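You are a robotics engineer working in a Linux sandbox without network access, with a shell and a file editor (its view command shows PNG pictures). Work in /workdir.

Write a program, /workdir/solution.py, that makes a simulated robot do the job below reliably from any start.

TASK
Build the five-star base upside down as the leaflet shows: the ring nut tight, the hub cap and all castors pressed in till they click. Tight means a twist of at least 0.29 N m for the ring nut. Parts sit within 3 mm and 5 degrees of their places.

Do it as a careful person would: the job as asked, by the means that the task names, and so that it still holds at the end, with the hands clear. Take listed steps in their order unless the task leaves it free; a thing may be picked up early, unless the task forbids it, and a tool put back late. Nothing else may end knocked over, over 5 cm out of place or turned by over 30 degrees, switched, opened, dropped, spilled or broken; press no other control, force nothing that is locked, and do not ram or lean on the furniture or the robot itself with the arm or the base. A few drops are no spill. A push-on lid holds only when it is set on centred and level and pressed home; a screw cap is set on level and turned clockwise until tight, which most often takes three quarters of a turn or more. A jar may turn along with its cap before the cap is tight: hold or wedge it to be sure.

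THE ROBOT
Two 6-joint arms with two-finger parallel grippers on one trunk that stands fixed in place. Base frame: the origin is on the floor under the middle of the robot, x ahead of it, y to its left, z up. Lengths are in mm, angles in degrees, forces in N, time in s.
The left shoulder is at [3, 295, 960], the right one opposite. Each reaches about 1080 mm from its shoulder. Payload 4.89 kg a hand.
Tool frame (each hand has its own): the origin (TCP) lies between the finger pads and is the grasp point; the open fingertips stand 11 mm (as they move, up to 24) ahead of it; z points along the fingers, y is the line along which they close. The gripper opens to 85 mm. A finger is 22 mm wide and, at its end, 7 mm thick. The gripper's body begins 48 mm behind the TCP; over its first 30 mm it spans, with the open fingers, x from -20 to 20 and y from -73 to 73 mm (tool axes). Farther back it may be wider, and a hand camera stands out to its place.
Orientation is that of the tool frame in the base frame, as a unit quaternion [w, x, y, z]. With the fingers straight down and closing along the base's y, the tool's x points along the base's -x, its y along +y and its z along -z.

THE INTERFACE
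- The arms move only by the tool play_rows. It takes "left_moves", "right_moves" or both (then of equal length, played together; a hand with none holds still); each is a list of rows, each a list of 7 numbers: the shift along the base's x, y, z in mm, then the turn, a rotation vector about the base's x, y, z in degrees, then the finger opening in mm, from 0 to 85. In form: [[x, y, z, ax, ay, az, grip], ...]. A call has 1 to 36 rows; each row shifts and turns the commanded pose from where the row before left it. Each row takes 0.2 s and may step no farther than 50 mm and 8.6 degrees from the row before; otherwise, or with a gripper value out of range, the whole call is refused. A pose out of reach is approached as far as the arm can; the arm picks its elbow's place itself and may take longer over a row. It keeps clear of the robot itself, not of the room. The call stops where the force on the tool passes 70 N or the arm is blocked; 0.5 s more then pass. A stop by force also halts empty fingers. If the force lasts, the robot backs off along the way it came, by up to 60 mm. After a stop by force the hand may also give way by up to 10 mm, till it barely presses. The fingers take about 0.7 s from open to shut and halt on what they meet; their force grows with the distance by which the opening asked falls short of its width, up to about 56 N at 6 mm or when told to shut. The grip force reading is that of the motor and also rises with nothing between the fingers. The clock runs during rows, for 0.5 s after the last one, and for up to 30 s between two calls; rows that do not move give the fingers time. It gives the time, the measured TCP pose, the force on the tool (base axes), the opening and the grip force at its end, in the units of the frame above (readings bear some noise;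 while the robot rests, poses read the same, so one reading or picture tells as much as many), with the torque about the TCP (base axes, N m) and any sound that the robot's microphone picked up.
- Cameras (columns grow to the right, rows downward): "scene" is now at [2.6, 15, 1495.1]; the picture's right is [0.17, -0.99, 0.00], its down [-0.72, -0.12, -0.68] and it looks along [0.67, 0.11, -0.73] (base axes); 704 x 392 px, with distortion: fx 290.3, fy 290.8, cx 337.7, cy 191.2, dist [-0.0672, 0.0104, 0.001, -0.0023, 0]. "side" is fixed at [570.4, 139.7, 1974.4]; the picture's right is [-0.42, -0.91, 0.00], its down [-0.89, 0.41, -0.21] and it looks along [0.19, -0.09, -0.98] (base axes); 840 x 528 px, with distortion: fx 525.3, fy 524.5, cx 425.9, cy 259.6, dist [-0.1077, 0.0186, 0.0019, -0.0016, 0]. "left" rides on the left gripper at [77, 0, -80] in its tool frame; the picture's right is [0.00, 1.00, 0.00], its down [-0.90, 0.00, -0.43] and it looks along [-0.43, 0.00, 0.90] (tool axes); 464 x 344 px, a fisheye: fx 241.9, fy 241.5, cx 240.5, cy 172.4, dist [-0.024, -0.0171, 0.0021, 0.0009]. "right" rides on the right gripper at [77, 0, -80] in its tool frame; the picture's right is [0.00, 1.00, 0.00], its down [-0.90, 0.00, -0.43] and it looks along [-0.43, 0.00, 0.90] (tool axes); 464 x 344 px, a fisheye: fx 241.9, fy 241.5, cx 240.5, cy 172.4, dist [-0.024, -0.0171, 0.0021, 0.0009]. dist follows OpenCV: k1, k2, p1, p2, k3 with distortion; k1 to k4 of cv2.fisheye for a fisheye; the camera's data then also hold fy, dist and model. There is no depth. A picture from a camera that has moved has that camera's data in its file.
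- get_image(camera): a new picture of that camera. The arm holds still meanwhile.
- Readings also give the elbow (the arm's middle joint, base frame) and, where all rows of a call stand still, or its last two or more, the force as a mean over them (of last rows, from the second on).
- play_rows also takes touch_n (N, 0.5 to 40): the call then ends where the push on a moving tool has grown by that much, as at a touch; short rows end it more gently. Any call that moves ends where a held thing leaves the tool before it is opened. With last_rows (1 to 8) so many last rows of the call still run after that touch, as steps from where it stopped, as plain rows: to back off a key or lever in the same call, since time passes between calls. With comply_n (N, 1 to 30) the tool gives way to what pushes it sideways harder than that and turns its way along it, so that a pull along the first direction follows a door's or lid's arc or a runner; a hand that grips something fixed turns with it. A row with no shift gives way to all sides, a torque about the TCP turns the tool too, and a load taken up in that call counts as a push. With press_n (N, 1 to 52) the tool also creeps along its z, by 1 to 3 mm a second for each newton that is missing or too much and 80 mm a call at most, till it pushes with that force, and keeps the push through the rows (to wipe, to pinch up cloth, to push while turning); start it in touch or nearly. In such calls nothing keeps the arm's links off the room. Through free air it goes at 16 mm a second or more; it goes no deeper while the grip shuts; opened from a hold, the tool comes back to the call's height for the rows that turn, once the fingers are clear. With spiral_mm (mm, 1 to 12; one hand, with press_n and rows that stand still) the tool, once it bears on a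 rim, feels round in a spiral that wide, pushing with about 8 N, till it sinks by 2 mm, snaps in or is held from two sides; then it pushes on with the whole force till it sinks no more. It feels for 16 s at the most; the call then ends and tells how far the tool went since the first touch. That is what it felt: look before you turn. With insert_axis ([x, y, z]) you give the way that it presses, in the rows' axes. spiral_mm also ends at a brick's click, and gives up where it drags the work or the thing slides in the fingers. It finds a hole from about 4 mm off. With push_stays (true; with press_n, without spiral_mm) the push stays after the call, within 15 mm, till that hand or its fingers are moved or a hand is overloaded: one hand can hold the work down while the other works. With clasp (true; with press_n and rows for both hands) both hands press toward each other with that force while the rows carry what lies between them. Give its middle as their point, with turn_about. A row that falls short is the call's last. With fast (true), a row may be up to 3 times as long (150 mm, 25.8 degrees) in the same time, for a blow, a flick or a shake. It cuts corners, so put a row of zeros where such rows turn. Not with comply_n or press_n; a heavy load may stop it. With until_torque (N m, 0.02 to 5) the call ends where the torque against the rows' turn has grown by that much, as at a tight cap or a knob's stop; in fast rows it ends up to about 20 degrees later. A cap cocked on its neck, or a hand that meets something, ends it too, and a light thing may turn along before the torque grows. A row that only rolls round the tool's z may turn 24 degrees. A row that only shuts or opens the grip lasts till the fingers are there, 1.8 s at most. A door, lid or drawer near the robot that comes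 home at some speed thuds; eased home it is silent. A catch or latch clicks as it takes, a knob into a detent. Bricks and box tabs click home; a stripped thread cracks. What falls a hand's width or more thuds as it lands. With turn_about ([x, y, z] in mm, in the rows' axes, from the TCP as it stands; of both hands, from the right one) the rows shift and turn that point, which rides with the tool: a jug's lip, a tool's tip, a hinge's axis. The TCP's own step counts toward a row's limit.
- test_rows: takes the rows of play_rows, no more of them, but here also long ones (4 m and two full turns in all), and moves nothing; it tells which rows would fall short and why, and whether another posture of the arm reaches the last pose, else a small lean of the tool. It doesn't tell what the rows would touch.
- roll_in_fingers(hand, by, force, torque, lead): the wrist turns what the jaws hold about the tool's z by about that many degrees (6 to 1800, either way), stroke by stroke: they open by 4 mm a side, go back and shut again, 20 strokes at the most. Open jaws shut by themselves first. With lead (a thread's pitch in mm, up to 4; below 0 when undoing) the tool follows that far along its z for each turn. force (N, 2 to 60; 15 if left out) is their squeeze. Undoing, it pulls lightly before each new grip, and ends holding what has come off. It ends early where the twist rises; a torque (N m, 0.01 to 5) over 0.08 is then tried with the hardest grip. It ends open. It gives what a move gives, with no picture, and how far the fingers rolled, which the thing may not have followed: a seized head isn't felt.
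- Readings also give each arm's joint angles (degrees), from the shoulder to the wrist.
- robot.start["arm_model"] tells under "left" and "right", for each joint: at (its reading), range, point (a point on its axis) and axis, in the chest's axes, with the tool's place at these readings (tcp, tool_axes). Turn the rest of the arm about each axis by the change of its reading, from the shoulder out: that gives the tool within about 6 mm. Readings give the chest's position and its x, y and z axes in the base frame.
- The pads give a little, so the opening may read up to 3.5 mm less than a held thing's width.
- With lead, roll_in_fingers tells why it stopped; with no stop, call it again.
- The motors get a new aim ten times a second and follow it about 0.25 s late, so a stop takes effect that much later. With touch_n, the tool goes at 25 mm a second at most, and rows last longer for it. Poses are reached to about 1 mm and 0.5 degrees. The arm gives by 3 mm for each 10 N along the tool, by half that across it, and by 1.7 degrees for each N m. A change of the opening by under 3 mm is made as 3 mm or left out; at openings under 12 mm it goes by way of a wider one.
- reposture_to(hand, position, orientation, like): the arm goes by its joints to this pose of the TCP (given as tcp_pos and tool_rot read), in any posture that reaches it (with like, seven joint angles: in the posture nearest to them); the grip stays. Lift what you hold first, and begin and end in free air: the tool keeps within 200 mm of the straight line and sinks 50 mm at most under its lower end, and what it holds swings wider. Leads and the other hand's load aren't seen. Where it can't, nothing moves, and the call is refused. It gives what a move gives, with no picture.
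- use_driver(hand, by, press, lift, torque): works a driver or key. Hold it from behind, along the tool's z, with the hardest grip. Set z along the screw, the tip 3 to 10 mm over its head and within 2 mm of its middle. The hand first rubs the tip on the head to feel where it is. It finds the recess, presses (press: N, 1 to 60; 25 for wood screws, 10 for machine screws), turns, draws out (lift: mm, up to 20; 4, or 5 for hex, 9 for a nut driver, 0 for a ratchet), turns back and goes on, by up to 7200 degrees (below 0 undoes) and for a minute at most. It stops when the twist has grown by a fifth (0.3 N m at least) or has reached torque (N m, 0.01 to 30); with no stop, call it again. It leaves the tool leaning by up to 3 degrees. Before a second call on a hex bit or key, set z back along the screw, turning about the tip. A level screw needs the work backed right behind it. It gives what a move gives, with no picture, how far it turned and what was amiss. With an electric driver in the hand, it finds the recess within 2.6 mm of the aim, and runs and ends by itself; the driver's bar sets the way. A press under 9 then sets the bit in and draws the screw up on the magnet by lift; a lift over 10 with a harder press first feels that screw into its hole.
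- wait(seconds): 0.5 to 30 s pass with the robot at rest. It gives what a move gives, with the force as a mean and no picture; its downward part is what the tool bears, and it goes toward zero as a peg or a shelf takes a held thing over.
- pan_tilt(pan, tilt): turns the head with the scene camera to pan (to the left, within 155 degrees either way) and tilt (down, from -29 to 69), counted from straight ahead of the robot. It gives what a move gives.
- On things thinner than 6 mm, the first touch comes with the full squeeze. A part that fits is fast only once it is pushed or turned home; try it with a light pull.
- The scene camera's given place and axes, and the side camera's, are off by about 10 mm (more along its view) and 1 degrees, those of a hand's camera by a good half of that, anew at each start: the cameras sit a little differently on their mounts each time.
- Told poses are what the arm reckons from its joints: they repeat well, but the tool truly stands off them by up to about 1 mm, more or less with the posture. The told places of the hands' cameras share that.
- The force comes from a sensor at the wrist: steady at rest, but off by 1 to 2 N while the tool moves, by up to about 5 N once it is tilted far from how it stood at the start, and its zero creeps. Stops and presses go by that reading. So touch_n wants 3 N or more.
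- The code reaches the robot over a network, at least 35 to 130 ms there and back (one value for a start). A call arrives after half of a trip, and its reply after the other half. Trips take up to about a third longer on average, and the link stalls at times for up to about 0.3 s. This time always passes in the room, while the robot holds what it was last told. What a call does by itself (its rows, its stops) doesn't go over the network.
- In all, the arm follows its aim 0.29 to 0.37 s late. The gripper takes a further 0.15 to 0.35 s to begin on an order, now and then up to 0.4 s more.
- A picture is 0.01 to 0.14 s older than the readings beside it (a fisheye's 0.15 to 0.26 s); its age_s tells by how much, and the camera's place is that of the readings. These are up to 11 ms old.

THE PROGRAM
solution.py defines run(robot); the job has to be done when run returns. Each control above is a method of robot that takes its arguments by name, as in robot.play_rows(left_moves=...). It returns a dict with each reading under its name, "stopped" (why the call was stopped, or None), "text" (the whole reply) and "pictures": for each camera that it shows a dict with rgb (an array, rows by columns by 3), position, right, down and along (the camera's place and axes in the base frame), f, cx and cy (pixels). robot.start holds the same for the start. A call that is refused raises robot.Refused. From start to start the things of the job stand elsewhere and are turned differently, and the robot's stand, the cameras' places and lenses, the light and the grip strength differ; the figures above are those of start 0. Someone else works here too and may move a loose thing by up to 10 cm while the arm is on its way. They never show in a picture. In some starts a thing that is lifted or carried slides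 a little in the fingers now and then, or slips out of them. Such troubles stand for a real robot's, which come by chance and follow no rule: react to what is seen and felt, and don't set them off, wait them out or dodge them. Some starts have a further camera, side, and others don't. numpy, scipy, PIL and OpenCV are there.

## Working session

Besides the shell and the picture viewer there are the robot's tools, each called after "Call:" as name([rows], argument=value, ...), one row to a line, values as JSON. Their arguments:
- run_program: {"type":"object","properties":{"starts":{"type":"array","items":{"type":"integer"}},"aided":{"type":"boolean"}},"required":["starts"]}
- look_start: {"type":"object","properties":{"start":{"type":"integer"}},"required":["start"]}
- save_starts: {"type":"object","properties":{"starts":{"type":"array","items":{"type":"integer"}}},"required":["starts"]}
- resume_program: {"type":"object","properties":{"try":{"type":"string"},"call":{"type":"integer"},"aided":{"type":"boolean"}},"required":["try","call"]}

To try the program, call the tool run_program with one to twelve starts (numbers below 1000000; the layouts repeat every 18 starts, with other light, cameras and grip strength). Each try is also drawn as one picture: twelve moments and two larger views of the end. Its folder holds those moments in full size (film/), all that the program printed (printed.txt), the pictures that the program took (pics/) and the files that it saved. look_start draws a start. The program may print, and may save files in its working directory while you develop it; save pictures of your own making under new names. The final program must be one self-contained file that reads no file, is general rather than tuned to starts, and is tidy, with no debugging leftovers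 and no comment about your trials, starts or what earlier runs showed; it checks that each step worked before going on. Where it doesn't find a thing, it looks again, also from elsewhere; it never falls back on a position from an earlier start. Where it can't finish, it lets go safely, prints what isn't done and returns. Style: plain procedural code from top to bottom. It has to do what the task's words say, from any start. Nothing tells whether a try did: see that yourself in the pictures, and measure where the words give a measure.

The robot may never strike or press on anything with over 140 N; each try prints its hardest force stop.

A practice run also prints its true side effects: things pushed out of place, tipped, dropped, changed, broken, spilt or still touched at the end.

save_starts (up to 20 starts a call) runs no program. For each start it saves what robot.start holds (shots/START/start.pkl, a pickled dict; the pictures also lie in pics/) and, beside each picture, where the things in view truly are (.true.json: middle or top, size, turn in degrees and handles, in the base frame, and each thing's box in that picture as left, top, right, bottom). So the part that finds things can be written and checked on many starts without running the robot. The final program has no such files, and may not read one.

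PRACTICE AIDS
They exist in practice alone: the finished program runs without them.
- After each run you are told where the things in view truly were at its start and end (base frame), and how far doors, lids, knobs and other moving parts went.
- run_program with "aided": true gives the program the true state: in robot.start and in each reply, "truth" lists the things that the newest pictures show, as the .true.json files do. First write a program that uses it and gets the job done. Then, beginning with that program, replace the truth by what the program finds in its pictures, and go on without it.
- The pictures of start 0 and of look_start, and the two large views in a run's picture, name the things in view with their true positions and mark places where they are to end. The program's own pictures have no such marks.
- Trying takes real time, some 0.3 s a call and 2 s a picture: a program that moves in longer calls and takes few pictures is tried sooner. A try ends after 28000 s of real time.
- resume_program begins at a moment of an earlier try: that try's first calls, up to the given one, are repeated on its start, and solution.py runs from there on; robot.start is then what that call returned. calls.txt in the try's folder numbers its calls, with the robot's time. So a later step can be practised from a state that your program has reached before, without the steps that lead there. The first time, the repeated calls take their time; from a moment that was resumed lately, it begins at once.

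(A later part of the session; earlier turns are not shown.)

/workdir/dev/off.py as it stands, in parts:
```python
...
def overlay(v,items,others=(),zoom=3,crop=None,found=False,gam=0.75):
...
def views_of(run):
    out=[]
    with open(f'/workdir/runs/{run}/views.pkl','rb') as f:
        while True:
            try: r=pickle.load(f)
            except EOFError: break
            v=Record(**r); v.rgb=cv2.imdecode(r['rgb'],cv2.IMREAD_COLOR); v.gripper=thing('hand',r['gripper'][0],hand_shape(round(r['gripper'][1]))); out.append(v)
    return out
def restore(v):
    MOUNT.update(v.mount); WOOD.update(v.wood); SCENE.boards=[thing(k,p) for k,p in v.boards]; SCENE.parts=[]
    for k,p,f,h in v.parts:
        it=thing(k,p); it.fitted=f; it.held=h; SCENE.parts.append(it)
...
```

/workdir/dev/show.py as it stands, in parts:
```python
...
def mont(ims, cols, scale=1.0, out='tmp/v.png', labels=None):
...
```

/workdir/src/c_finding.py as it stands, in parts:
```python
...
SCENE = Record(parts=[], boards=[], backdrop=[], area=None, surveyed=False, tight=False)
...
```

Call:
run_program(starts=[67,68,69,70,71,72,73,74,76,78,79,84])

```text
start 67: the program ran to its end; ended at 877 s after 413 calls; force stops 0; side effects: none; picture: runs/024_start67/film.png
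truly, at the start (base frame, mm): star base hub middle [869.0, 142.0, 777.0], turned -92.0 degrees; star base leg middle [739.0, 730.0, 764.0], turned 0.0 degrees; castor bush middle [670.0, -151.0, 762.0], turned 55.0 degrees; star base leg middle [739.0, 668.0, 764.0], turned 0.0 degrees; castor bush middle [815.0, -112.0, 762.0], turned -83.0 degrees; star base leg middle [739.0, 606.0, 764.0], turned 0.0 degrees; castor bush middle [734.0, -109.0, 762.0], turned 66.0 degrees; star base leg middle [739.0, 544.0, 764.0], turned 0.0 degrees; castor bush middle [675.0, -310.0, 762.0], turned 85.0 degrees; star base leg middle [739.0, 482.0, 764.0], turned 0.0 degrees; castor bush middle [621.0, -345.0, 753.0], turned 57.0 degrees; clamp plate middle [950.0, 688.0, 758.0], turned -90.0 degrees; soft tread castor middle [612.0, -93.0, 762.0], turned -110.0 degrees; soft tread castor middle [724.0, -221.0, 771.0], turned -81.0 degrees; soft tread castor middle [854.0, -392.0, 771.0], turned -35.0 degrees; soft tread castor middle [946.0, -75.0, 762.0], turned 82.0 degrees
truly, at the end (base frame, mm): star base hub middle [765.0, 165.0, 777.0], turned -78.0 degrees; star base leg middle [642.0, 219.0, 755.0], turned 157.0 degrees; castor bush middle [786.0, 393.0, 763.0], turned 49.0 degrees; star base leg middle [676.0, 64.0, 755.0], turned -131.0 degrees; castor bush middle [555.0, 256.0, 763.0], turned -49.0 degrees; star base leg middle [777.0, 299.0, 755.0], turned 85.0 degrees; castor bush middle [614.0, -7.0, 763.0], turned 72.0 degrees; star base leg middle [834.0, 50.0, 755.0], turned -59.0 degrees; castor bush middle [987.0, 218.0, 763.0], turned 85.0 degrees; star base leg middle [896.0, 196.0, 755.0], turned 13.0 degrees; castor bush middle [883.0, -30.0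, 763.0], turned 78.0 degrees; clamp plate middle [765.0, 165.0, 779.0], turned -122.0 degrees; soft tread castor middle [626.0, 7.0, 797.0], turned 49.0 degrees; soft tread castor middle [787.0, 411.0, 797.0], turned 86.0 degrees; soft tread castor middle [992.0, 235.0, 797.0], turned 73.0 degrees; soft tread castor middle [891.0, -15.0, 797.0], turned 61.0 degrees
The base is built.
t 877.5

start 68: the program ran to its end; ended at 1152 s after 508 calls; force stops 0; side effects: none; picture: runs/024_start68/film.png
truly, at the start (base frame, mm): star base hub middle [920.0, 256.0, 777.0], turned -56.0 degrees; star base leg middle [774.0, 836.0, 764.0], turned 0.0 degrees; castor bush middle [651.0, 10.0, 753.0], turned 140.0 degrees; star base leg middle [774.0, 774.0, 764.0], turned 0.0 degrees; castor bush middle [678.0, 65.0, 753.0], turned -56.0 degrees; star base leg middle [774.0, 712.0, 764.0], turned 0.0 degrees; castor bush middle [657.0, -120.0, 753.0], turned -64.0 degrees; star base leg middle [774.0, 650.0, 764.0], turned 0.0 degrees; castor bush middle [752.0, -298.0, 762.0], turned -32.0 degrees; star base leg middle [774.0, 588.0, 764.0], turned 0.0 degrees; castor bush middle [905.0, -277.0, 762.0], turned 157.0 degrees; clamp plate middle [985.0, 794.0, 758.0], turned -90.0 degrees; soft tread castor middle [779.0, -70.0, 771.0], turned -177.0 degrees; soft tread castor middle [745.0, -133.0, 771.0], turned 152.0 degrees; soft tread castor middle [834.0, -301.0, 771.0], turned -23.0 degrees; soft tread castor middle [961.0, -8.0, 767.0], turned 3.0 degrees
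truly, at the end (base frame, mm): star base hub middle [800.0, 282.0, 777.0], turned -81.0 degrees; star base leg middle [680.0, 342.0, 755.0], turned 153.0 degrees; castor bush middle [596.0, 385.0, 763.0], turned -177.0 degrees; star base leg middle [706.0, 187.0, 755.0], turned -135.0 degrees; castor bush middle [834.0, 507.0, 763.0], turned -19.0 degrees; star base leg middle [932.0, 304.0, 755.0], turned 10.0 degrees; castor bush middle [640.0, 119.0, 763.0], turned -45.0 degrees; star base leg middle [861.0, 163.0, 755.0], turned -63.0 degrees; castor bush middle [905.0, 79.0, 763.0], turned -14.0 degrees; star base leg middle [820.0, 415.0, 755.0], turned 82.0 degrees; castor bush middle [1025.0, 320.0, 763.0], turned -163.0 degrees; clamp plate middle [800.0, 281.0, 779.0], turned 99.0 degrees; soft tread castor middle [1027.0, 337.0, 797.0], turned 85.0 degrees; soft tread castor middle [831.0, 525.0, 797.0], turned 98.0 degrees; soft tread castor middle [587.0, 400.0, 797.0], turned 124.0 degrees; soft tread castor middle [657.0, 115.0, 797.0], turned -14.0 degrees
Mishap: the leg slipped out of the fingers.
Mishap: the castor slipped out of the fingers.
The base is built.
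t 1151.7

start 69: the program ran to its end; ended at 892 s after 396 calls; force stops 0; side effects: none; picture: runs/024_start69/film.png
truly, at the start (base frame, mm): star base hub middle [812.0, 127.0, 777.0], turned -94.0 degrees; star base leg middle [703.0, 695.0, 764.0], turned 0.0 degrees; castor bush middle [788.0, -151.0, 762.0], turned 51.0 degrees; star base leg middle [703.0, 633.0, 764.0], turned 0.0 degrees; castor bush middle [698.0, -243.0, 762.0], turned 115.0 degrees; star base leg middle [703.0, 571.0, 764.0], turned 0.0 degrees; castor bush middle [752.0, -82.0, 753.0], turned -16.0 degrees; star base leg middle [703.0, 509.0, 764.0], turned 0.0 degrees; castor bush middle [626.0, -430.0, 762.0], turned 141.0 degrees; star base leg middle [703.0, 447.0, 764.0], turned 0.0 degrees; castor bush middle [689.0, -421.0, 762.0], turned -28.0 degrees; clamp plate middle [914.0, 653.0, 758.0], turned -90.0 degrees; soft tread castor middle [713.0, -127.0, 769.0], turned 127.0 degrees; soft tread castor middle [592.0, -123.0, 767.0], turned 125.0 degrees; soft tread castor middle [746.0, -383.0, 789.0], turned 43.0 degrees; soft tread castor middle [853.0, -126.0, 769.0], turned -151.0 degrees
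truly, at the end (base frame, mm): star base hub middle [729.0, 151.0, 777.0], turned -86.0 degrees; star base leg middle [614.0, 221.0, 755.0], turned 148.0 degrees; castor bush middle [814.0, -61.0, 763.0], turned 9.0 degrees; star base leg middle [626.0, 64.0, 755.0], turned -139.0 degrees; castor bush middle [555.0, 3.0, 763.0], turned 138.0 degrees; star base leg middle [760.0, 281.0, 755.0], turned 76.0 degrees; castor bush middle [782.0, 372.0, 763.0], turned -67.0 degrees; star base leg middle [778.0, 26.0, 755.0], turned -68.0 degrees; castor bush middle [534.0, 271.0, 763.0], turned -164.0 degrees; star base leg middle [862.0, 160.0, 755.0], turned 4.0 degrees; castor bush middle [956.0, 167.0, 763.0], turned -2.0 degrees; clamp plate middle [729.0, 150.0, 779.0], turned -134.0 degrees; soft tread castor middle [781.0, 390.0, 797.0], turned 92.0 degrees; soft tread castor middle [959.0, 185.0, 797.0], turned 80.0 degrees; soft tread castor middle [547.0, 283.0, 797.0], turned 44.0 degrees; soft tread castor middle [824.0, -47.0, 797.0], turned 53.0 degrees
The base is built.
t 891.6

start 70: the program ran to its end; ended at 918 s after 417 calls; force stops 0; side effects: none; picture: runs/024_start70/film.png
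truly, at the start (base frame, mm): star base hub middle [873.0, 182.0, 777.0], turned -60.0 degrees; star base leg middle [739.0, 730.0, 764.0], turned 0.0 degrees; castor bush middle [663.0, -71.0, 753.0], turned 53.0 degrees; star base leg middle [739.0, 668.0, 764.0], turned 0.0 degrees; castor bush middle [653.0, -247.0, 762.0], turned -160.0 degrees; star base leg middle [739.0, 606.0, 764.0], turned 0.0 degrees; castor bush middle [742.0, -81.0, 753.0], turned -89.0 degrees; star base leg middle [739.0, 544.0, 764.0], turned 0.0 degrees; castor bush middle [827.0, -313.0, 762.0], turned 7.0 degrees; star base leg middle [739.0, 482.0, 764.0], turned 0.0 degrees; castor bush middle [636.0, -301.0, 753.0], turned 101.0 degrees; clamp plate middle [950.0, 688.0, 758.0], turned -90.0 degrees; soft tread castor middle [788.0, -196.0, 771.0], turned 88.0 degrees; soft tread castor middle [678.0, -187.0, 771.0], turned 157.0 degrees; soft tread castor middle [649.0, -419.0, 762.0], turned -18.0 degrees; soft tread castor middle [923.0, -87.0, 762.0], turned 80.0 degrees
truly, at the end (base frame, mm): star base hub middle [774.0, 185.0, 777.0], turned -72.0 degrees; star base leg middle [646.0, 225.0, 755.0], turned 163.0 degrees; castor bush middle [556.0, 253.0, 763.0], turned 78.0 degrees; star base leg middle [696.0, 76.0, 755.0], turned -126.0 degrees; castor bush middle [775.0, 412.0, 763.0], turned -136.0 degrees; star base leg middle [775.0, 319.0, 755.0], turned 89.0 degrees; castor bush middle [641.0, 0.0, 763.0], turned -87.0 degrees; star base leg middle [854.0, 78.0, 755.0], turned -53.0 degrees; castor bush middle [910.0, 2.0, 763.0], turned 31.0 degrees; star base leg middle [901.0, 228.0, 755.0], turned 18.0 degrees; castor bush middle [990.0, 257.0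, 763.0], turned 151.0 degrees; clamp plate middle [774.0, 185.0, 779.0], turned -131.0 degrees; soft tread castor middle [775.0, 430.0, 797.0], turned 91.0 degrees; soft tread castor middle [993.0, 275.0, 797.0], turned 79.0 degrees; soft tread castor middle [548.0, 268.0, 797.0], turned 118.0 degrees; soft tread castor middle [921.0, 16.0, 797.0], turned 52.0 degrees
The base is built.
t 918.0

start 71: the program ran to its end; ended at 1017 s after 449 calls; force stops 0; side effects: none; picture: runs/024_start71/film.png
truly, at the start (base frame, mm): star base hub middle [891.0, 217.0, 777.0], turned -114.0 degrees; star base leg middle [774.0, 765.0, 764.0], turned 0.0 degrees; castor bush middle [858.0, -6.0, 753.0], turned -150.0 degrees; star base leg middle [774.0, 703.0, 764.0], turned 0.0 degrees; castor bush middle [770.0, -81.0, 762.0], turned 22.0 degrees; star base leg middle [774.0, 641.0, 764.0], turned 0.0 degrees; castor bush middle [792.0, -21.0, 753.0], turned -42.0 degrees; star base leg middle [774.0, 579.0, 764.0], turned 0.0 degrees; castor bush middle [779.0, -284.0, 762.0], turned 29.0 degrees; star base leg middle [774.0, 517.0, 764.0], turned 0.0 degrees; castor bush middle [727.0, -252.0, 762.0], turned -93.0 degrees; clamp plate middle [985.0, 723.0, 758.0], turned -90.0 degrees; soft tread castor middle [822.0, -169.0, 771.0], turned -149.0 degrees; soft tread castor middle [675.0, -17.0, 762.0], turned -42.0 degrees; soft tread castor middle [851.0, -366.0, 771.0], turned -96.0 degrees; soft tread castor middle [929.0, -66.0, 771.0], turned -142.0 degrees
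truly, at the end (base frame, mm): star base hub middle [801.0, 211.0, 777.0], turned -82.0 degrees; star base leg middle [682.0, 273.0, 755.0], turned 153.0 degrees; castor bush middle [900.0, 5.0, 763.0], turned 156.0 degrees; star base leg middle [705.0, 117.0, 755.0], turned -136.0 degrees; castor bush middle [598.0, 316.0, 763.0], turned 57.0 degrees; star base leg middle [823.0, 343.0, 755.0], turned 81.0 degrees; castor bush middle [838.0, 436.0, 763.0], turned -15.0 degrees; star base leg middle [934.0, 230.0, 755.0], turned 8.0 degrees; castor bush middle [638.0, 51.0, 763.0], turned 50.0 degrees; star base leg middle [860.0, 90.0, 755.0], turned -64.0 degrees; castor bush middle [1027.0, 243.0, 763.0], turned -38.0 degrees; clamp plate middle [802.0, 211.0, 779.0], turned -114.0 degrees; soft tread castor middle [836.0, 453.0, 797.0], turned 96.0 degrees; soft tread castor middle [647.0, 67.0, 797.0], turned 60.0 degrees; soft tread castor middle [589.0, 330.0, 797.0], turned 123.0 degrees; soft tread castor middle [1033.0, 260.0, 797.0], turned 69.0 degrees
Mishap: the castor slipped out of the fingers.
The base is built.
t 1016.7

start 72: the program ran to its end; ended at 823 s after 386 calls; force stops 0; side effects: none; picture: runs/024_start72/film.png
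truly, at the start (base frame, mm): star base hub middle [852.0, 80.0, 777.0], turned -78.0 degrees; star base leg middle [739.0, 659.0, 764.0], turned 0.0 degrees; castor bush middle [663.0, -198.0, 762.0], turned 6.0 degrees; star base leg middle [739.0, 597.0, 764.0], turned 0.0 degrees; castor bush middle [690.0, -310.0, 762.0], turned -124.0 degrees; star base leg middle [739.0, 535.0, 764.0], turned 0.0 degrees; castor bush middle [608.0, -295.0, 753.0], turned 108.0 degrees; star base leg middle [739.0, 473.0, 764.0], turned 0.0 degrees; castor bush middle [730.0, -465.0, 762.0], turned 151.0 degrees; star base leg middle [739.0, 411.0, 764.0], turned 0.0 degrees; castor bush middle [713.0, -355.0, 762.0], turned -17.0 degrees; clamp plate middle [950.0, 617.0, 758.0], turned -90.0 degrees; soft tread castor middle [776.0, -201.0, 789.0], turned 4.0 degrees; soft tread castor middle [793.0, -313.0, 789.0], turned -146.0 degrees; soft tread castor middle [887.0, -443.0, 771.0], turned 143.0 degrees; soft tread castor middle [895.0, -152.0, 765.0], turned -50.0 degrees
truly, at the end (base frame, mm): star base hub middle [766.0, 116.0, 777.0], turned -84.0 degrees; star base leg middle [649.0, 183.0, 755.0], turned 150.0 degrees; castor bush middle [811.0, 341.0, 763.0], turned 37.0 degrees; star base leg middle [667.0, 26.0, 755.0], turned -137.0 degrees; castor bush middle [991.0, 144.0, 763.0], turned -76.0 degrees; star base leg middle [792.0, 248.0, 755.0], turned 79.0 degrees; castor bush middle [860.0, -92.0, 763.0], turned 123.0 degrees; star base leg middle [821.0, -6.0, 755.0], turned -66.0 degrees; castor bush middle [567.0, 229.0, 763.0], turned -155.0 degrees; star base leg middle [898.0, 132.0, 755.0], turned 7.0 degrees; castor bush middle [598.0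, -38.0, 763.0], turned -14.0 degrees; clamp plate middle [766.0, 117.0, 779.0], turned -114.0 degrees; soft tread castor middle [580.0, 242.0, 797.0], turned 45.0 degrees; soft tread castor middle [614.0, -30.0, 797.0], turned 28.0 degrees; soft tread castor middle [999.0, 160.0, 797.0], turned 67.0 degrees; soft tread castor middle [861.0, -74.0, 797.0], turned 85.0 degrees
The base is built.
t 823.2

start 73: the program ran to its end; ended at 963 s after 423 calls; force stops 0; side effects: none; picture: runs/024_start73/film.png
truly, at the start (base frame, mm): star base hub middle [813.0, 196.0, 777.0], turned -74.0 degrees; star base leg middle [703.0, 765.0, 764.0], turned 0.0 degrees; castor bush middle [712.0, -78.0, 762.0], turned -50.0 degrees; star base leg middle [703.0, 703.0, 764.0], turned 0.0 degrees; castor bush middle [637.0, -158.0, 762.0], turned -58.0 degrees; star base leg middle [703.0, 641.0, 764.0], turned 0.0 degrees; castor bush middle [614.0, -74.0, 762.0], turned -84.0 degrees; star base leg middle [703.0, 579.0, 764.0], turned 0.0 degrees; castor bush middle [717.0, -308.0, 762.0], turned 119.0 degrees; star base leg middle [632.0, 447.0, 761.0], turned -57.0 degrees; castor bush middle [653.0, -291.0, 762.0], turned 163.0 degrees; clamp plate middle [914.0, 723.0, 758.0], turned -90.0 degrees; soft tread castor middle [788.0, -149.0, 771.0], turned -78.0 degrees; soft tread castor middle [692.0, -194.0, 771.0], turned -4.0 degrees; soft tread castor middle [817.0, -354.0, 771.0], turned 89.0 degrees; soft tread castor middle [886.0, -87.0, 767.0], turned 159.0 degrees
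truly, at the end (base frame, mm): star base hub middle [730.0, 198.0, 777.0], turned -79.0 degrees; star base leg middle [639.0, 100.0, 755.0], turned -133.0 degrees; castor bush middle [757.0, 424.0, 763.0], turned -16.0 degrees; star base leg middle [746.0, 331.0, 755.0], turned 83.0 degrees; castor bush middle [844.0, 0.0, 763.0], turned -59.0 degrees; star base leg middle [797.0, 82.0, 755.0], turned -60.0 degrees; castor bush middle [575.0, 31.0, 763.0], turned -84.0 degrees; star base leg middle [861.0, 226.0, 755.0], turned 13.0 degrees; castor bush middle [525.0, 298.0, 763.0], turned 159.0 degrees; star base leg middle [610.0, 256.0, 755.0], turned 154.0 degrees; castor bush middle [953.0, 247.0, 763.0], turned -120.0 degrees; clamp plate middle [731.0, 198.0, 779.0], turned -124.0 degrees; soft tread castor middle [958.0, 264.0, 797.0], turned 73.0 degrees; soft tread castor middle [570.0, 48.0, 797.0], turned 108.0 degrees; soft tread castor middle [754.0, 442.0, 797.0], turned 99.0 degrees; soft tread castor middle [852.0, 16.0, 797.0], turned 60.0 degrees
The base is built.
t 962.7

start 74: the program ran to its end; ended at 1007 s after 450 calls; force stops 0; side effects: none; picture: runs/024_start74/film.png
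truly, at the start (base frame, mm): star base hub middle [881.0, 151.0, 777.0], turned -119.0 degrees; star base leg middle [739.0, 730.0, 764.0], turned 0.0 degrees; castor bush middle [677.0, -256.0, 762.0], turned 128.0 degrees; star base leg middle [739.0, 668.0, 764.0], turned 0.0 degrees; castor bush middle [702.0, -165.0, 762.0], turned -22.0 degrees; star base leg middle [739.0, 606.0, 764.0], turned 0.0 degrees; castor bush middle [768.0, -46.0, 753.0], turned -67.0 degrees; star base leg middle [739.0, 544.0, 764.0], turned 0.0 degrees; castor bush middle [729.0, -305.0, 762.0], turned -9.0 degrees; star base leg middle [662.0, 387.0, 755.0], turned 136.0 degrees; castor bush middle [665.0, -363.0, 762.0], turned -56.0 degrees; clamp plate middle [950.0, 688.0, 758.0], turned -90.0 degrees; soft tread castor middle [622.0, -100.0, 762.0], turned 163.0 degrees; soft tread castor middle [788.0, -192.0, 771.0], turned -9.0 degrees; soft tread castor middle [890.0, -387.0, 771.0], turned -5.0 degrees; soft tread castor middle [933.0, -105.0, 763.0], turned -82.0 degrees
truly, at the end (base frame, mm): star base hub middle [776.0, 187.0, 777.0], turned -92.0 degrees; star base leg middle [666.0, 111.0, 755.0], turned -145.0 degrees; castor bush middle [1004.0, 180.0, 763.0], turned 97.0 degrees; star base leg middle [820.0, 313.0, 755.0], turned 71.0 degrees; castor bush middle [851.0, 402.0, 763.0], turned 77.0 degrees; star base leg middle [813.0, 58.0, 755.0], turned -74.0 degrees; castor bush middle [588.0, 57.0, 763.0], turned -49.0 degrees; star base leg middle [910.0, 183.0, 755.0], turned -2.0 degrees; castor bush middle [840.0, -33.0, 763.0], turned 4.0 degrees; star base leg middle [669.0, 268.0, 755.0], turned 143.0 degrees; castor bush middle [594.0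, 324.0, 763.0], turned -32.0 degrees; clamp plate middle [776.0, 187.0, 779.0], turned -124.0 degrees; soft tread castor middle [839.0, -15.0, 797.0], turned 91.0 degrees; soft tread castor middle [1003.0, 162.0, 797.0], turned -93.0 degrees; soft tread castor middle [852.0, 420.0, 797.0], turned 87.0 degrees; soft tread castor middle [583.0, 338.0, 797.0], turned 128.0 degrees
Mishap: the leg slipped out of the fingers.
The base is built.
t 1007.2

start 76: the program ran to its end; ended at 1272 s after 536 calls; force stops 0; side effects: none; picture: runs/024_start76/film.png
truly, at the start (base frame, mm): star base hub middle [898.0, 255.0, 777.0], turned -76.0 degrees; star base leg middle [774.0, 836.0, 764.0], turned 0.0 degrees; castor bush middle [742.0, 60.0, 753.0], turned 93.0 degrees; star base leg middle [774.0, 774.0, 764.0], turned 0.0 degrees; castor bush middle [654.0, -138.0, 753.0], turned -66.0 degrees; star base leg middle [774.0, 712.0, 764.0], turned 0.0 degrees; castor bush middle [646.0, -80.0, 753.0], turned 108.0 degrees; star base leg middle [774.0, 650.0, 764.0], turned 0.0 degrees; castor bush middle [932.0, -266.0, 762.0], turned 79.0 degrees; star base leg middle [774.0, 588.0, 764.0], turned 0.0 degrees; castor bush middle [838.0, -349.0, 750.0], turned -73.0 degrees; clamp plate middle [985.0, 794.0, 758.0], turned -90.0 degrees; soft tread castor middle [778.0, -21.0, 771.0], turned -94.0 degrees; soft tread castor middle [820.0, -152.0, 793.0], turned -90.0 degrees; soft tread castor middle [697.0, -193.0, 771.0], turned 133.0 degrees; soft tread castor middle [938.0, 43.0, 762.0], turned -139.0 degrees
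truly, at the end (base frame, mm): star base hub middle [800.0, 302.0, 777.0], turned -94.0 degrees; star base leg middle [687.0, 230.0, 755.0], turned -148.0 degrees; castor bush middle [608.0, 180.0, 763.0], turned 101.0 degrees; star base leg middle [698.0, 387.0, 755.0], turned 141.0 degrees; castor bush middle [625.0, 447.0, 763.0], turned -10.0 degrees; star base leg middle [832.0, 171.0, 755.0], turned -76.0 degrees; castor bush middle [855.0, 80.0, 763.0], turned 123.0 degrees; star base leg middle [849.0, 426.0, 755.0], turned 69.0 degrees; castor bush middle [883.0, 514.0, 763.0], turned 129.0 degrees; star base leg middle [934.0, 292.0, 755.0], turned -4.0 degrees; castor bush middle [1028.0, 285.0, 763.0], turned 65.0 degrees; clamp plate middle [801.0, 301.0, 779.0], turned 101.0 degrees; soft tread castor middle [631.0, 430.0, 797.0], turned -70.0 degrees; soft tread castor middle [1031.0, 267.0, 797.0], turned -80.0 degrees; soft tread castor middle [880.0, 532.0, 797.0], turned 100.0 degrees; soft tread castor middle [864.0, 95.0, 797.0], turned 59.0 degrees
Mishap: the castor has turned in the fingers.
Mishap: the castor slipped out of the fingers.
Mishap: the castor has turned in the fingers.
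The base is built.
t 1271.7

start 78: the program ran to its end; ended at 968 s after 425 calls; force stops 0; side effects: none; picture: runs/024_start78/film.png
truly, at the start (base frame, mm): star base hub middle [877.0, 134.0, 777.0], turned -75.0 degrees; star base leg middle [739.0, 730.0, 764.0], turned 0.0 degrees; castor bush middle [769.0, -59.0, 753.0], turned 72.0 degrees; star base leg middle [739.0, 668.0, 764.0], turned 0.0 degrees; castor bush middle [695.0, -42.0, 753.0], turned -56.0 degrees; star base leg middle [739.0, 606.0, 764.0], turned 0.0 degrees; castor bush middle [640.0, -52.0, 753.0], turned -1.0 degrees; star base leg middle [739.0, 544.0, 764.0], turned 0.0 degrees; castor bush middle [718.0, -405.0, 762.0], turned -12.0 degrees; star base leg middle [739.0, 482.0, 764.0], turned 0.0 degrees; castor bush middle [648.0, -328.0, 762.0], turned -168.0 degrees; clamp plate middle [950.0, 688.0, 758.0], turned -90.0 degrees; soft tread castor middle [637.0, -211.0, 769.0], turned -21.0 degrees; soft tread castor middle [702.0, -96.0, 770.0], turned -133.0 degrees; soft tread castor middle [837.0, -365.0, 771.0], turned 136.0 degrees; soft tread castor middle [881.0, -66.0, 762.0], turned 60.0 degrees
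truly, at the end (base frame, mm): star base hub middle [763.0, 196.0, 777.0], turned -78.0 degrees; star base leg middle [640.0, 248.0, 755.0], turned 157.0 degrees; castor bush middle [613.0, 25.0, 763.0], turned 84.0 degrees; star base leg middle [675.0, 96.0, 755.0], turned -131.0 degrees; castor bush middle [985.0, 246.0, 763.0], turned 52.0 degrees; star base leg middle [775.0, 329.0, 755.0], turned 85.0 degrees; castor bush middle [783.0, 423.0, 763.0], turned 32.0 degrees; star base leg middle [831.0, 80.0, 755.0], turned -60.0 degrees; castor bush middle [879.0, -1.0, 763.0], turned 11.0 degrees; star base leg middle [894.0, 225.0, 755.0], turned 13.0 degrees; castor bush middle [553.0, 284.0, 763.0], turned -112.0 degrees; clamp plate middle [763.0, 196.0, 779.0], turned -119.0 degrees; soft tread castor middle [991.0, 263.0, 797.0], turned 73.0 degrees; soft tread castor middle [542.0, 299.0, 797.0], turned 128.0 degrees; soft tread castor middle [620.0, 41.0, 797.0], turned 65.0 degrees; soft tread castor middle [887.0, 14.0, 797.0], turned 61.0 degrees
The base is built.
t 968.3

start 79: the program ran to its end; ended at 908 s after 409 calls; force stops 0; side effects: none; picture: runs/024_start79/film.png
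truly, at the start (base frame, mm): star base hub middle [855.0, 230.0, 777.0], turned -72.0 degrees; star base leg middle [739.0, 801.0, 764.0], turned 0.0 degrees; castor bush middle [663.0, -52.0, 762.0], turned -91.0 degrees; star base leg middle [739.0, 739.0, 764.0], turned 0.0 degrees; castor bush middle [771.0, -45.0, 762.0], turned -66.0 degrees; star base leg middle [739.0, 677.0, 764.0], turned 0.0 degrees; castor bush middle [622.0, 10.0, 753.0], turned 8.0 degrees; star base leg middle [949.0, 462.0, 759.0], turned 139.0 degrees; castor bush middle [858.0, -326.0, 762.0], turned 43.0 degrees; star base leg middle [739.0, 553.0, 764.0], turned 0.0 degrees; castor bush middle [870.0, -266.0, 762.0], turned 88.0 degrees; clamp plate middle [950.0, 759.0, 758.0], turned -90.0 degrees; soft tread castor middle [736.0, 20.0, 762.0], turned -179.0 degrees; soft tread castor middle [743.0, -158.0, 771.0], turned 168.0 degrees; soft tread castor middle [737.0, -249.0, 771.0], turned 124.0 degrees; soft tread castor middle [942.0, -39.0, 762.0], turned -29.0 degrees
truly, at the end (base frame, mm): star base hub middle [775.0, 266.0, 777.0], turned -90.0 degrees; star base leg middle [666.0, 187.0, 755.0], turned -144.0 degrees; castor bush middle [842.0, 484.0, 763.0], turned -52.0 degrees; star base leg middle [814.0, 394.0, 755.0], turned 73.0 degrees; castor bush middle [1002.0, 267.0, 763.0], turned -44.0 degrees; star base leg middle [817.0, 139.0, 755.0], turned -71.0 degrees; castor bush middle [590.0, 400.0, 763.0], turned 44.0 degrees; star base leg middle [666.0, 345.0, 755.0], turned 144.0 degrees; castor bush middle [847.0, 50.0, 763.0], turned 60.0 degrees; star base leg middle [908.0, 266.0, 755.0], turned 0.0 degrees; castor bush middle [590.0, 132.0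, 763.0], turned 123.0 degrees; clamp plate middle [774.0, 266.0, 779.0], turned -105.0 degrees; soft tread castor middle [584.0, 148.0, 797.0], turned 112.0 degrees; soft tread castor middle [579.0, 414.0, 797.0], turned 129.0 degrees; soft tread castor middle [843.0, 501.0, 797.0], turned 89.0 degrees; soft tread castor middle [1002.0, 249.0, 797.0], turned -90.0 degrees
The base is built.
t 908.1

start 84: the program ran to its end; ended at 1058 s after 482 calls; force stops 0; side effects: none; picture: runs/024_start84/film.png
truly, at the start (base frame, mm): star base hub middle [901.0, 237.0, 777.0], turned -67.0 degrees; star base leg middle [774.0, 836.0, 764.0], turned 0.0 degrees; castor bush middle [676.0, 62.0, 753.0], turned -50.0 degrees; star base leg middle [774.0, 774.0, 764.0], turned 0.0 degrees; castor bush middle [741.0, -26.0, 762.0], turned -69.0 degrees; star base leg middle [774.0, 712.0, 764.0], turned 0.0 degrees; castor bush middle [694.0, -73.0, 762.0], turned 25.0 degrees; star base leg middle [774.0, 650.0, 764.0], turned 0.0 degrees; castor bush middle [645.0, -298.0, 750.0], turned -64.0 degrees; star base leg middle [774.0, 588.0, 764.0], turned 0.0 degrees; castor bush middle [827.0, -264.0, 762.0], turned -115.0 degrees; clamp plate middle [985.0, 794.0, 758.0], turned -90.0 degrees; soft tread castor middle [790.0, 16.0, 768.0], turned 103.0 degrees; soft tread castor middle [755.0, -107.0, 771.0], turned -21.0 degrees; soft tread castor middle [881.0, -241.0, 771.0], turned 149.0 degrees; soft tread castor middle [920.0, 29.0, 764.0], turned -37.0 degrees
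truly, at the end (base frame, mm): star base hub middle [800.0, 292.0, 777.0], turned -84.0 degrees; star base leg middle [700.0, 202.0, 755.0], turned -138.0 degrees; castor bush middle [1027.0, 319.0, 763.0], turned 137.0 degrees; star base leg middle [683.0, 358.0, 755.0], turned 151.0 degrees; castor bush middle [630.0, 140.0, 763.0], turned -60.0 degrees; star base leg middle [827.0, 424.0, 755.0], turned 78.0 degrees; castor bush middle [846.0, 515.0, 763.0], turned 85.0 degrees; star base leg middle [855.0, 170.0, 755.0], turned -66.0 degrees; castor bush middle [601.0, 405.0, 763.0], turned 22.0 degrees; star base leg middle [933.0, 308.0, 755.0], turned 7.0 degrees; castor bush middle [894.0, 85.0, 763.0], turned -15.0 degrees; clamp plate middle [799.0, 292.0, 779.0], turned 111.0 degrees; soft tread castor middle [900.0, 101.0, 797.0], turned 69.0 degrees; soft tread castor middle [589.0, 417.0, 797.0], turned 136.0 degrees; soft tread castor middle [1029.0, 337.0, 797.0], turned 82.0 degrees; soft tread castor middle [622.0, 155.0, 797.0], turned 117.0 degrees
Mishap: the leg slipped out of the fingers.
The base is built.
t 1057.7
```

```bash
cd /workdir && for d in runs/024_*; do echo "$(basename $d) clicks=$(grep -c 'heard.*\(snap\|click\)' $d/log.txt) thuds=$(grep -c 'thud' $d/log.txt) cracks=$(grep -c 'crack' $d/log.txt) twist=$(grep stroke $d/log.txt | tail -1 | awk '{print $NF}') fitted=$(grep -c ' end True' $d/log.txt) mishaps=$(grep -c MISHAP $d/log.txt)"; done; grep -h "heard" runs/024_*/log.txt | sed 's/.*heard/heard/' | cut -c1-70 | sort | uniq -c | sort -rn | head; grep -v "view" runs/024_start76/log.txt | grep -B7 -A1 MISHAP | cut -c1-170
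```

```text
024_start67 clicks=6 thuds=0 cracks=0 twist=0.7 fitted=19 mishaps=0
024_start68 clicks=6 thuds=0 cracks=0 twist=0.59 fitted=19 mishaps=2
024_start69 clicks=6 thuds=0 cracks=0 twist=0.53 fitted=19 mishaps=0
024_start70 clicks=6 thuds=0 cracks=0 twist=0.77 fitted=19 mishaps=0
024_start71 clicks=6 thuds=0 cracks=0 twist=0.62 fitted=19 mishaps=1
024_start72 clicks=6 thuds=0 cracks=0 twist=0.61 fitted=19 mishaps=0
024_start73 clicks=6 thuds=0 cracks=0 twist=0.56 fitted=19 mishaps=0
024_start74 clicks=6 thuds=0 cracks=0 twist=0.54 fitted=19 mishaps=1
024_start76 clicks=6 thuds=0 cracks=0 twist=0.79 fitted=19 mishaps=3
024_start78 clicks=6 thuds=0 cracks=0 twist=0.63 fitted=19 mishaps=0
024_start79 clicks=6 thuds=0 cracks=0 twist=0.58 fitted=19 mishaps=0
024_start84 clicks=6 thuds=0 cracks=0 twist=0.42 fitted=19 mishaps=1
     72 heard: snap
 704.0 inspect 0.63 castor [ 820.3 -154.5  807.5] z[-0.01 -0.02  1.  ] yaw 90.3 moved [-0.1  0.5 -0.2] [ 0.6  0.4 -0.1]
 704.0 choice right 0.3 True 0 castor [ 820.3 -154.5  807.5] z[-0.01 -0.02  1.  ] yaw 90.3
 707.5    . r 6 [ 820.3 -154.6  858.8] lean 1 roll -99 F [0.  0.3 0.9] Mz -0.01 w 55.1  
 710.2    . r 10 touch_=5 [ 820.1 -154.5  814.9] lean 2 roll -99 F [-0.1  0.2  1. ] Mz 0.01 w 55.1  
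 712.4    . r 1 [ 820.1 -154.6  815.1] lean 2 roll -99 F [ 0.1 -0.1  0.8] Mz 0.01 w 43.7  
 717.4    . r 21 [645.7 205.  862.5] lean 0 roll -6 F [ 0.4 -0.1 -0.3] Mz -0.02 w 43.7  
 717.4 hold 0.38 moved [ 1.1 -1.3  1.7] [-0.5  1.8 -0.9]
 717.4 MISHAP the castor has turned in the fingers | fitting 5 castor(s)
 720.4    . r 5 [645.9 204.9 929.6] lean 0 roll -6 F [ 0.1  0.3 -0.1] Mz -0.01 w 8.1 the held thing left the tool; the comman 
 720.4 MISHAP the castor slipped out of the fingers | fitting 5 castor(s)
 722.2    . r 1 [645.9 204.9 929.6] lean 0 roll -6 F [-0.3  0.1 -0.4] Mz -0.01 w 55.1  
--
 841.2 inspect 0.33 castor [737.  263.4 798.8] z[-0.01  0.03  1.  ] yaw 24.0 moved [1.5 1.3 3.7] [   0.4   -2.7 -178.7]
 841.2 choice left 1.6 True 1 castor [737.  263.4 798.8] z[-0.01  0.03  1.  ] yaw 24.0
 853.0    . l 18 [738.3 264.4 852.7] lean 15 roll -158 F [-0.1 -0.7  0.7] Mz 0.0 w 55.1  
 856.0    . l 11 touch_=5 [739.  264.4 806.3] lean 15 roll -158 F [-0.1 -0.8 -0.2] Mz 0.01 w 55.1  
 858.2    . l 1 [738.9 264.1 806.6] lean 15 roll -158 F [-0.4 -0.9  2.7] Mz 0.02 w 43.2  
 865.7    . l 34 [647.7 171.2 862.3] lean 15 roll -3 F [-0.2  0.1 -1.4] Mz -0.04 w 43.2  
 865.7 hold 0.32 moved [1.4 0.7 0.1] [-1.8  1.5  0.4]
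 865.7 MISHAP the castor has turned in the fingers | fitting 5 castor(s)
 868.7    . l 5 [647.9 171.4 931.9] lean 15 roll -3 F [-0.5  0.2 -2.2] Mz -0.05 w 43.2  
```

View /workdir/runs/024_start76/film.png

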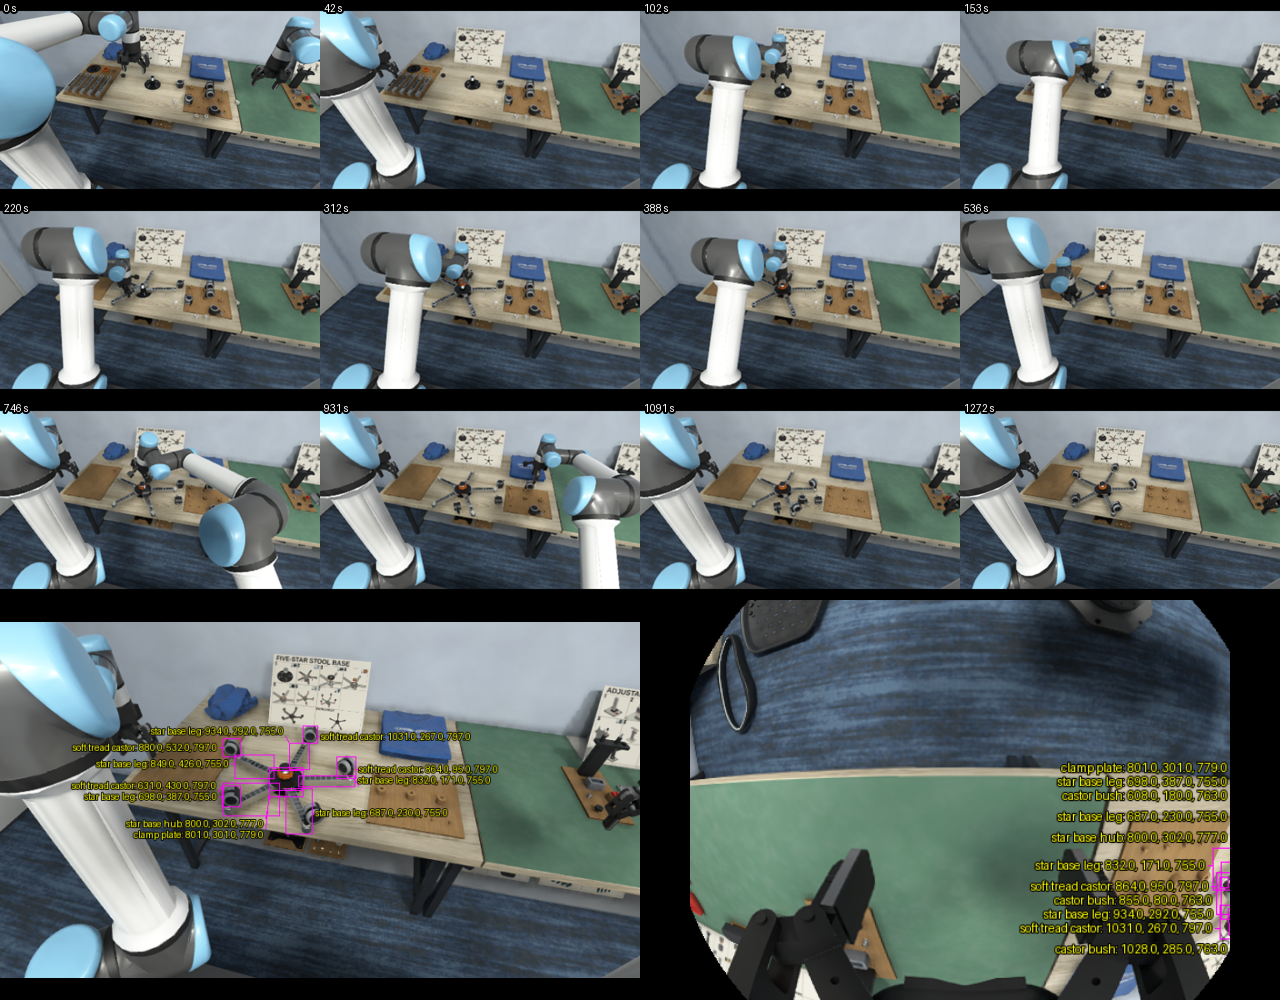

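```bash
cd /workdir && grep -B1 "hold 0.3" runs/024_start76/log.txt | cut -c1-100; cat > tmp/x16.py <<'E'
import re,glob,collections
D=collections.defaultdict(list)
for f in sorted(glob.glob('runs/01[89]_*/log.txt')+glob.glob('runs/02[0-24]_*/log.txt')):
    g=None
    for l in open(f):
        m=re.match(r'\s*[\d.]+ choice \w+ \S+ \w+ (\d+) (\w+)',l)
        if m: g=(m[2],int(m[1]) if m[2]=='castor' else -1)
        m=re.match(r'\s*([\d.]+) hold ([\d.]+)',l)
        if m: D[g].append(float(m[2]))
import numpy as np
for k in sorted(D): v=np.array(D[k]); print(k,len(v),'median',np.median(v).round(2),'lowest',np.sort(v)[:7])
E
python3 tmp/x16.py; n=$(grep -B1 "hold 0.3" runs/024_start76/log.txt | grep view | awk '{print $3}' | tr '\n' ' '); python3 - <<E
exec(open('dev/off.py').read())
V=views_of('024_start76'); ims=[]
for i in map(int,"$n".split()):
    restore(V[i]); held=[p for p in SCENE.parts if p.held]
    ims+=[overlay(V[i],[],zoom=1.8,gam=0.6),overlay(V[i],held,SCENE.parts,zoom=1.8,gam=0.6)]
mont(ims,2,labels=list(range(len(ims))))
E
```

```text
 717.4    view 81 right
 717.4 hold 0.38 moved [ 1.1 -1.3  1.7] [-0.5  1.8 -0.9]
--
 865.7    view 98 left
 865.7 hold 0.32 moved [1.4 0.7 0.1] [-1.8  1.5  0.4]
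('bush', -1) 197 median 0.8 lowest [0.24 0.42 0.62 0.64 0.65 0.66 0.67]
('cap', -1) 39 median 0.81 lowest [0.61 0.62 0.64 0.65 0.7  0.71 0.73]
('castor', 0) 24 median 0.68 lowest [0.38 0.55 0.58 0.61 0.62 0.65 0.65]
('castor', 1) 4 median 0.62 lowest [0.32 0.59 0.64 0.72]
('castor', 2) 1 median 0.62 lowest [0.62]
('castor', 6) 4 median 0.6 lowest [0.6  0.6  0.6  0.64]
('castor', 14) 154 median 0.65 lowest [0.19 0.21 0.55 0.55 0.56 0.56 0.57]
('castor', 15) 12 median 0.63 lowest [0.57 0.6  0.61 0.62 0.63 0.63 0.63]
('castor', 17) 2 median 0.6 lowest [0.53 0.66]
('leg', -1) 199 median 0.86 lowest [0.74 0.75 0.75 0.76 0.76 0.76 0.77]
('nut', -1) 39 median 0.67 lowest [0.58 0.58 0.58 0.6  0.61 0.62 0.63]
('plate', -1) 39 median 0.81 lowest [0.75 0.75 0.76 0.76 0.76 0.77 0.77]
```

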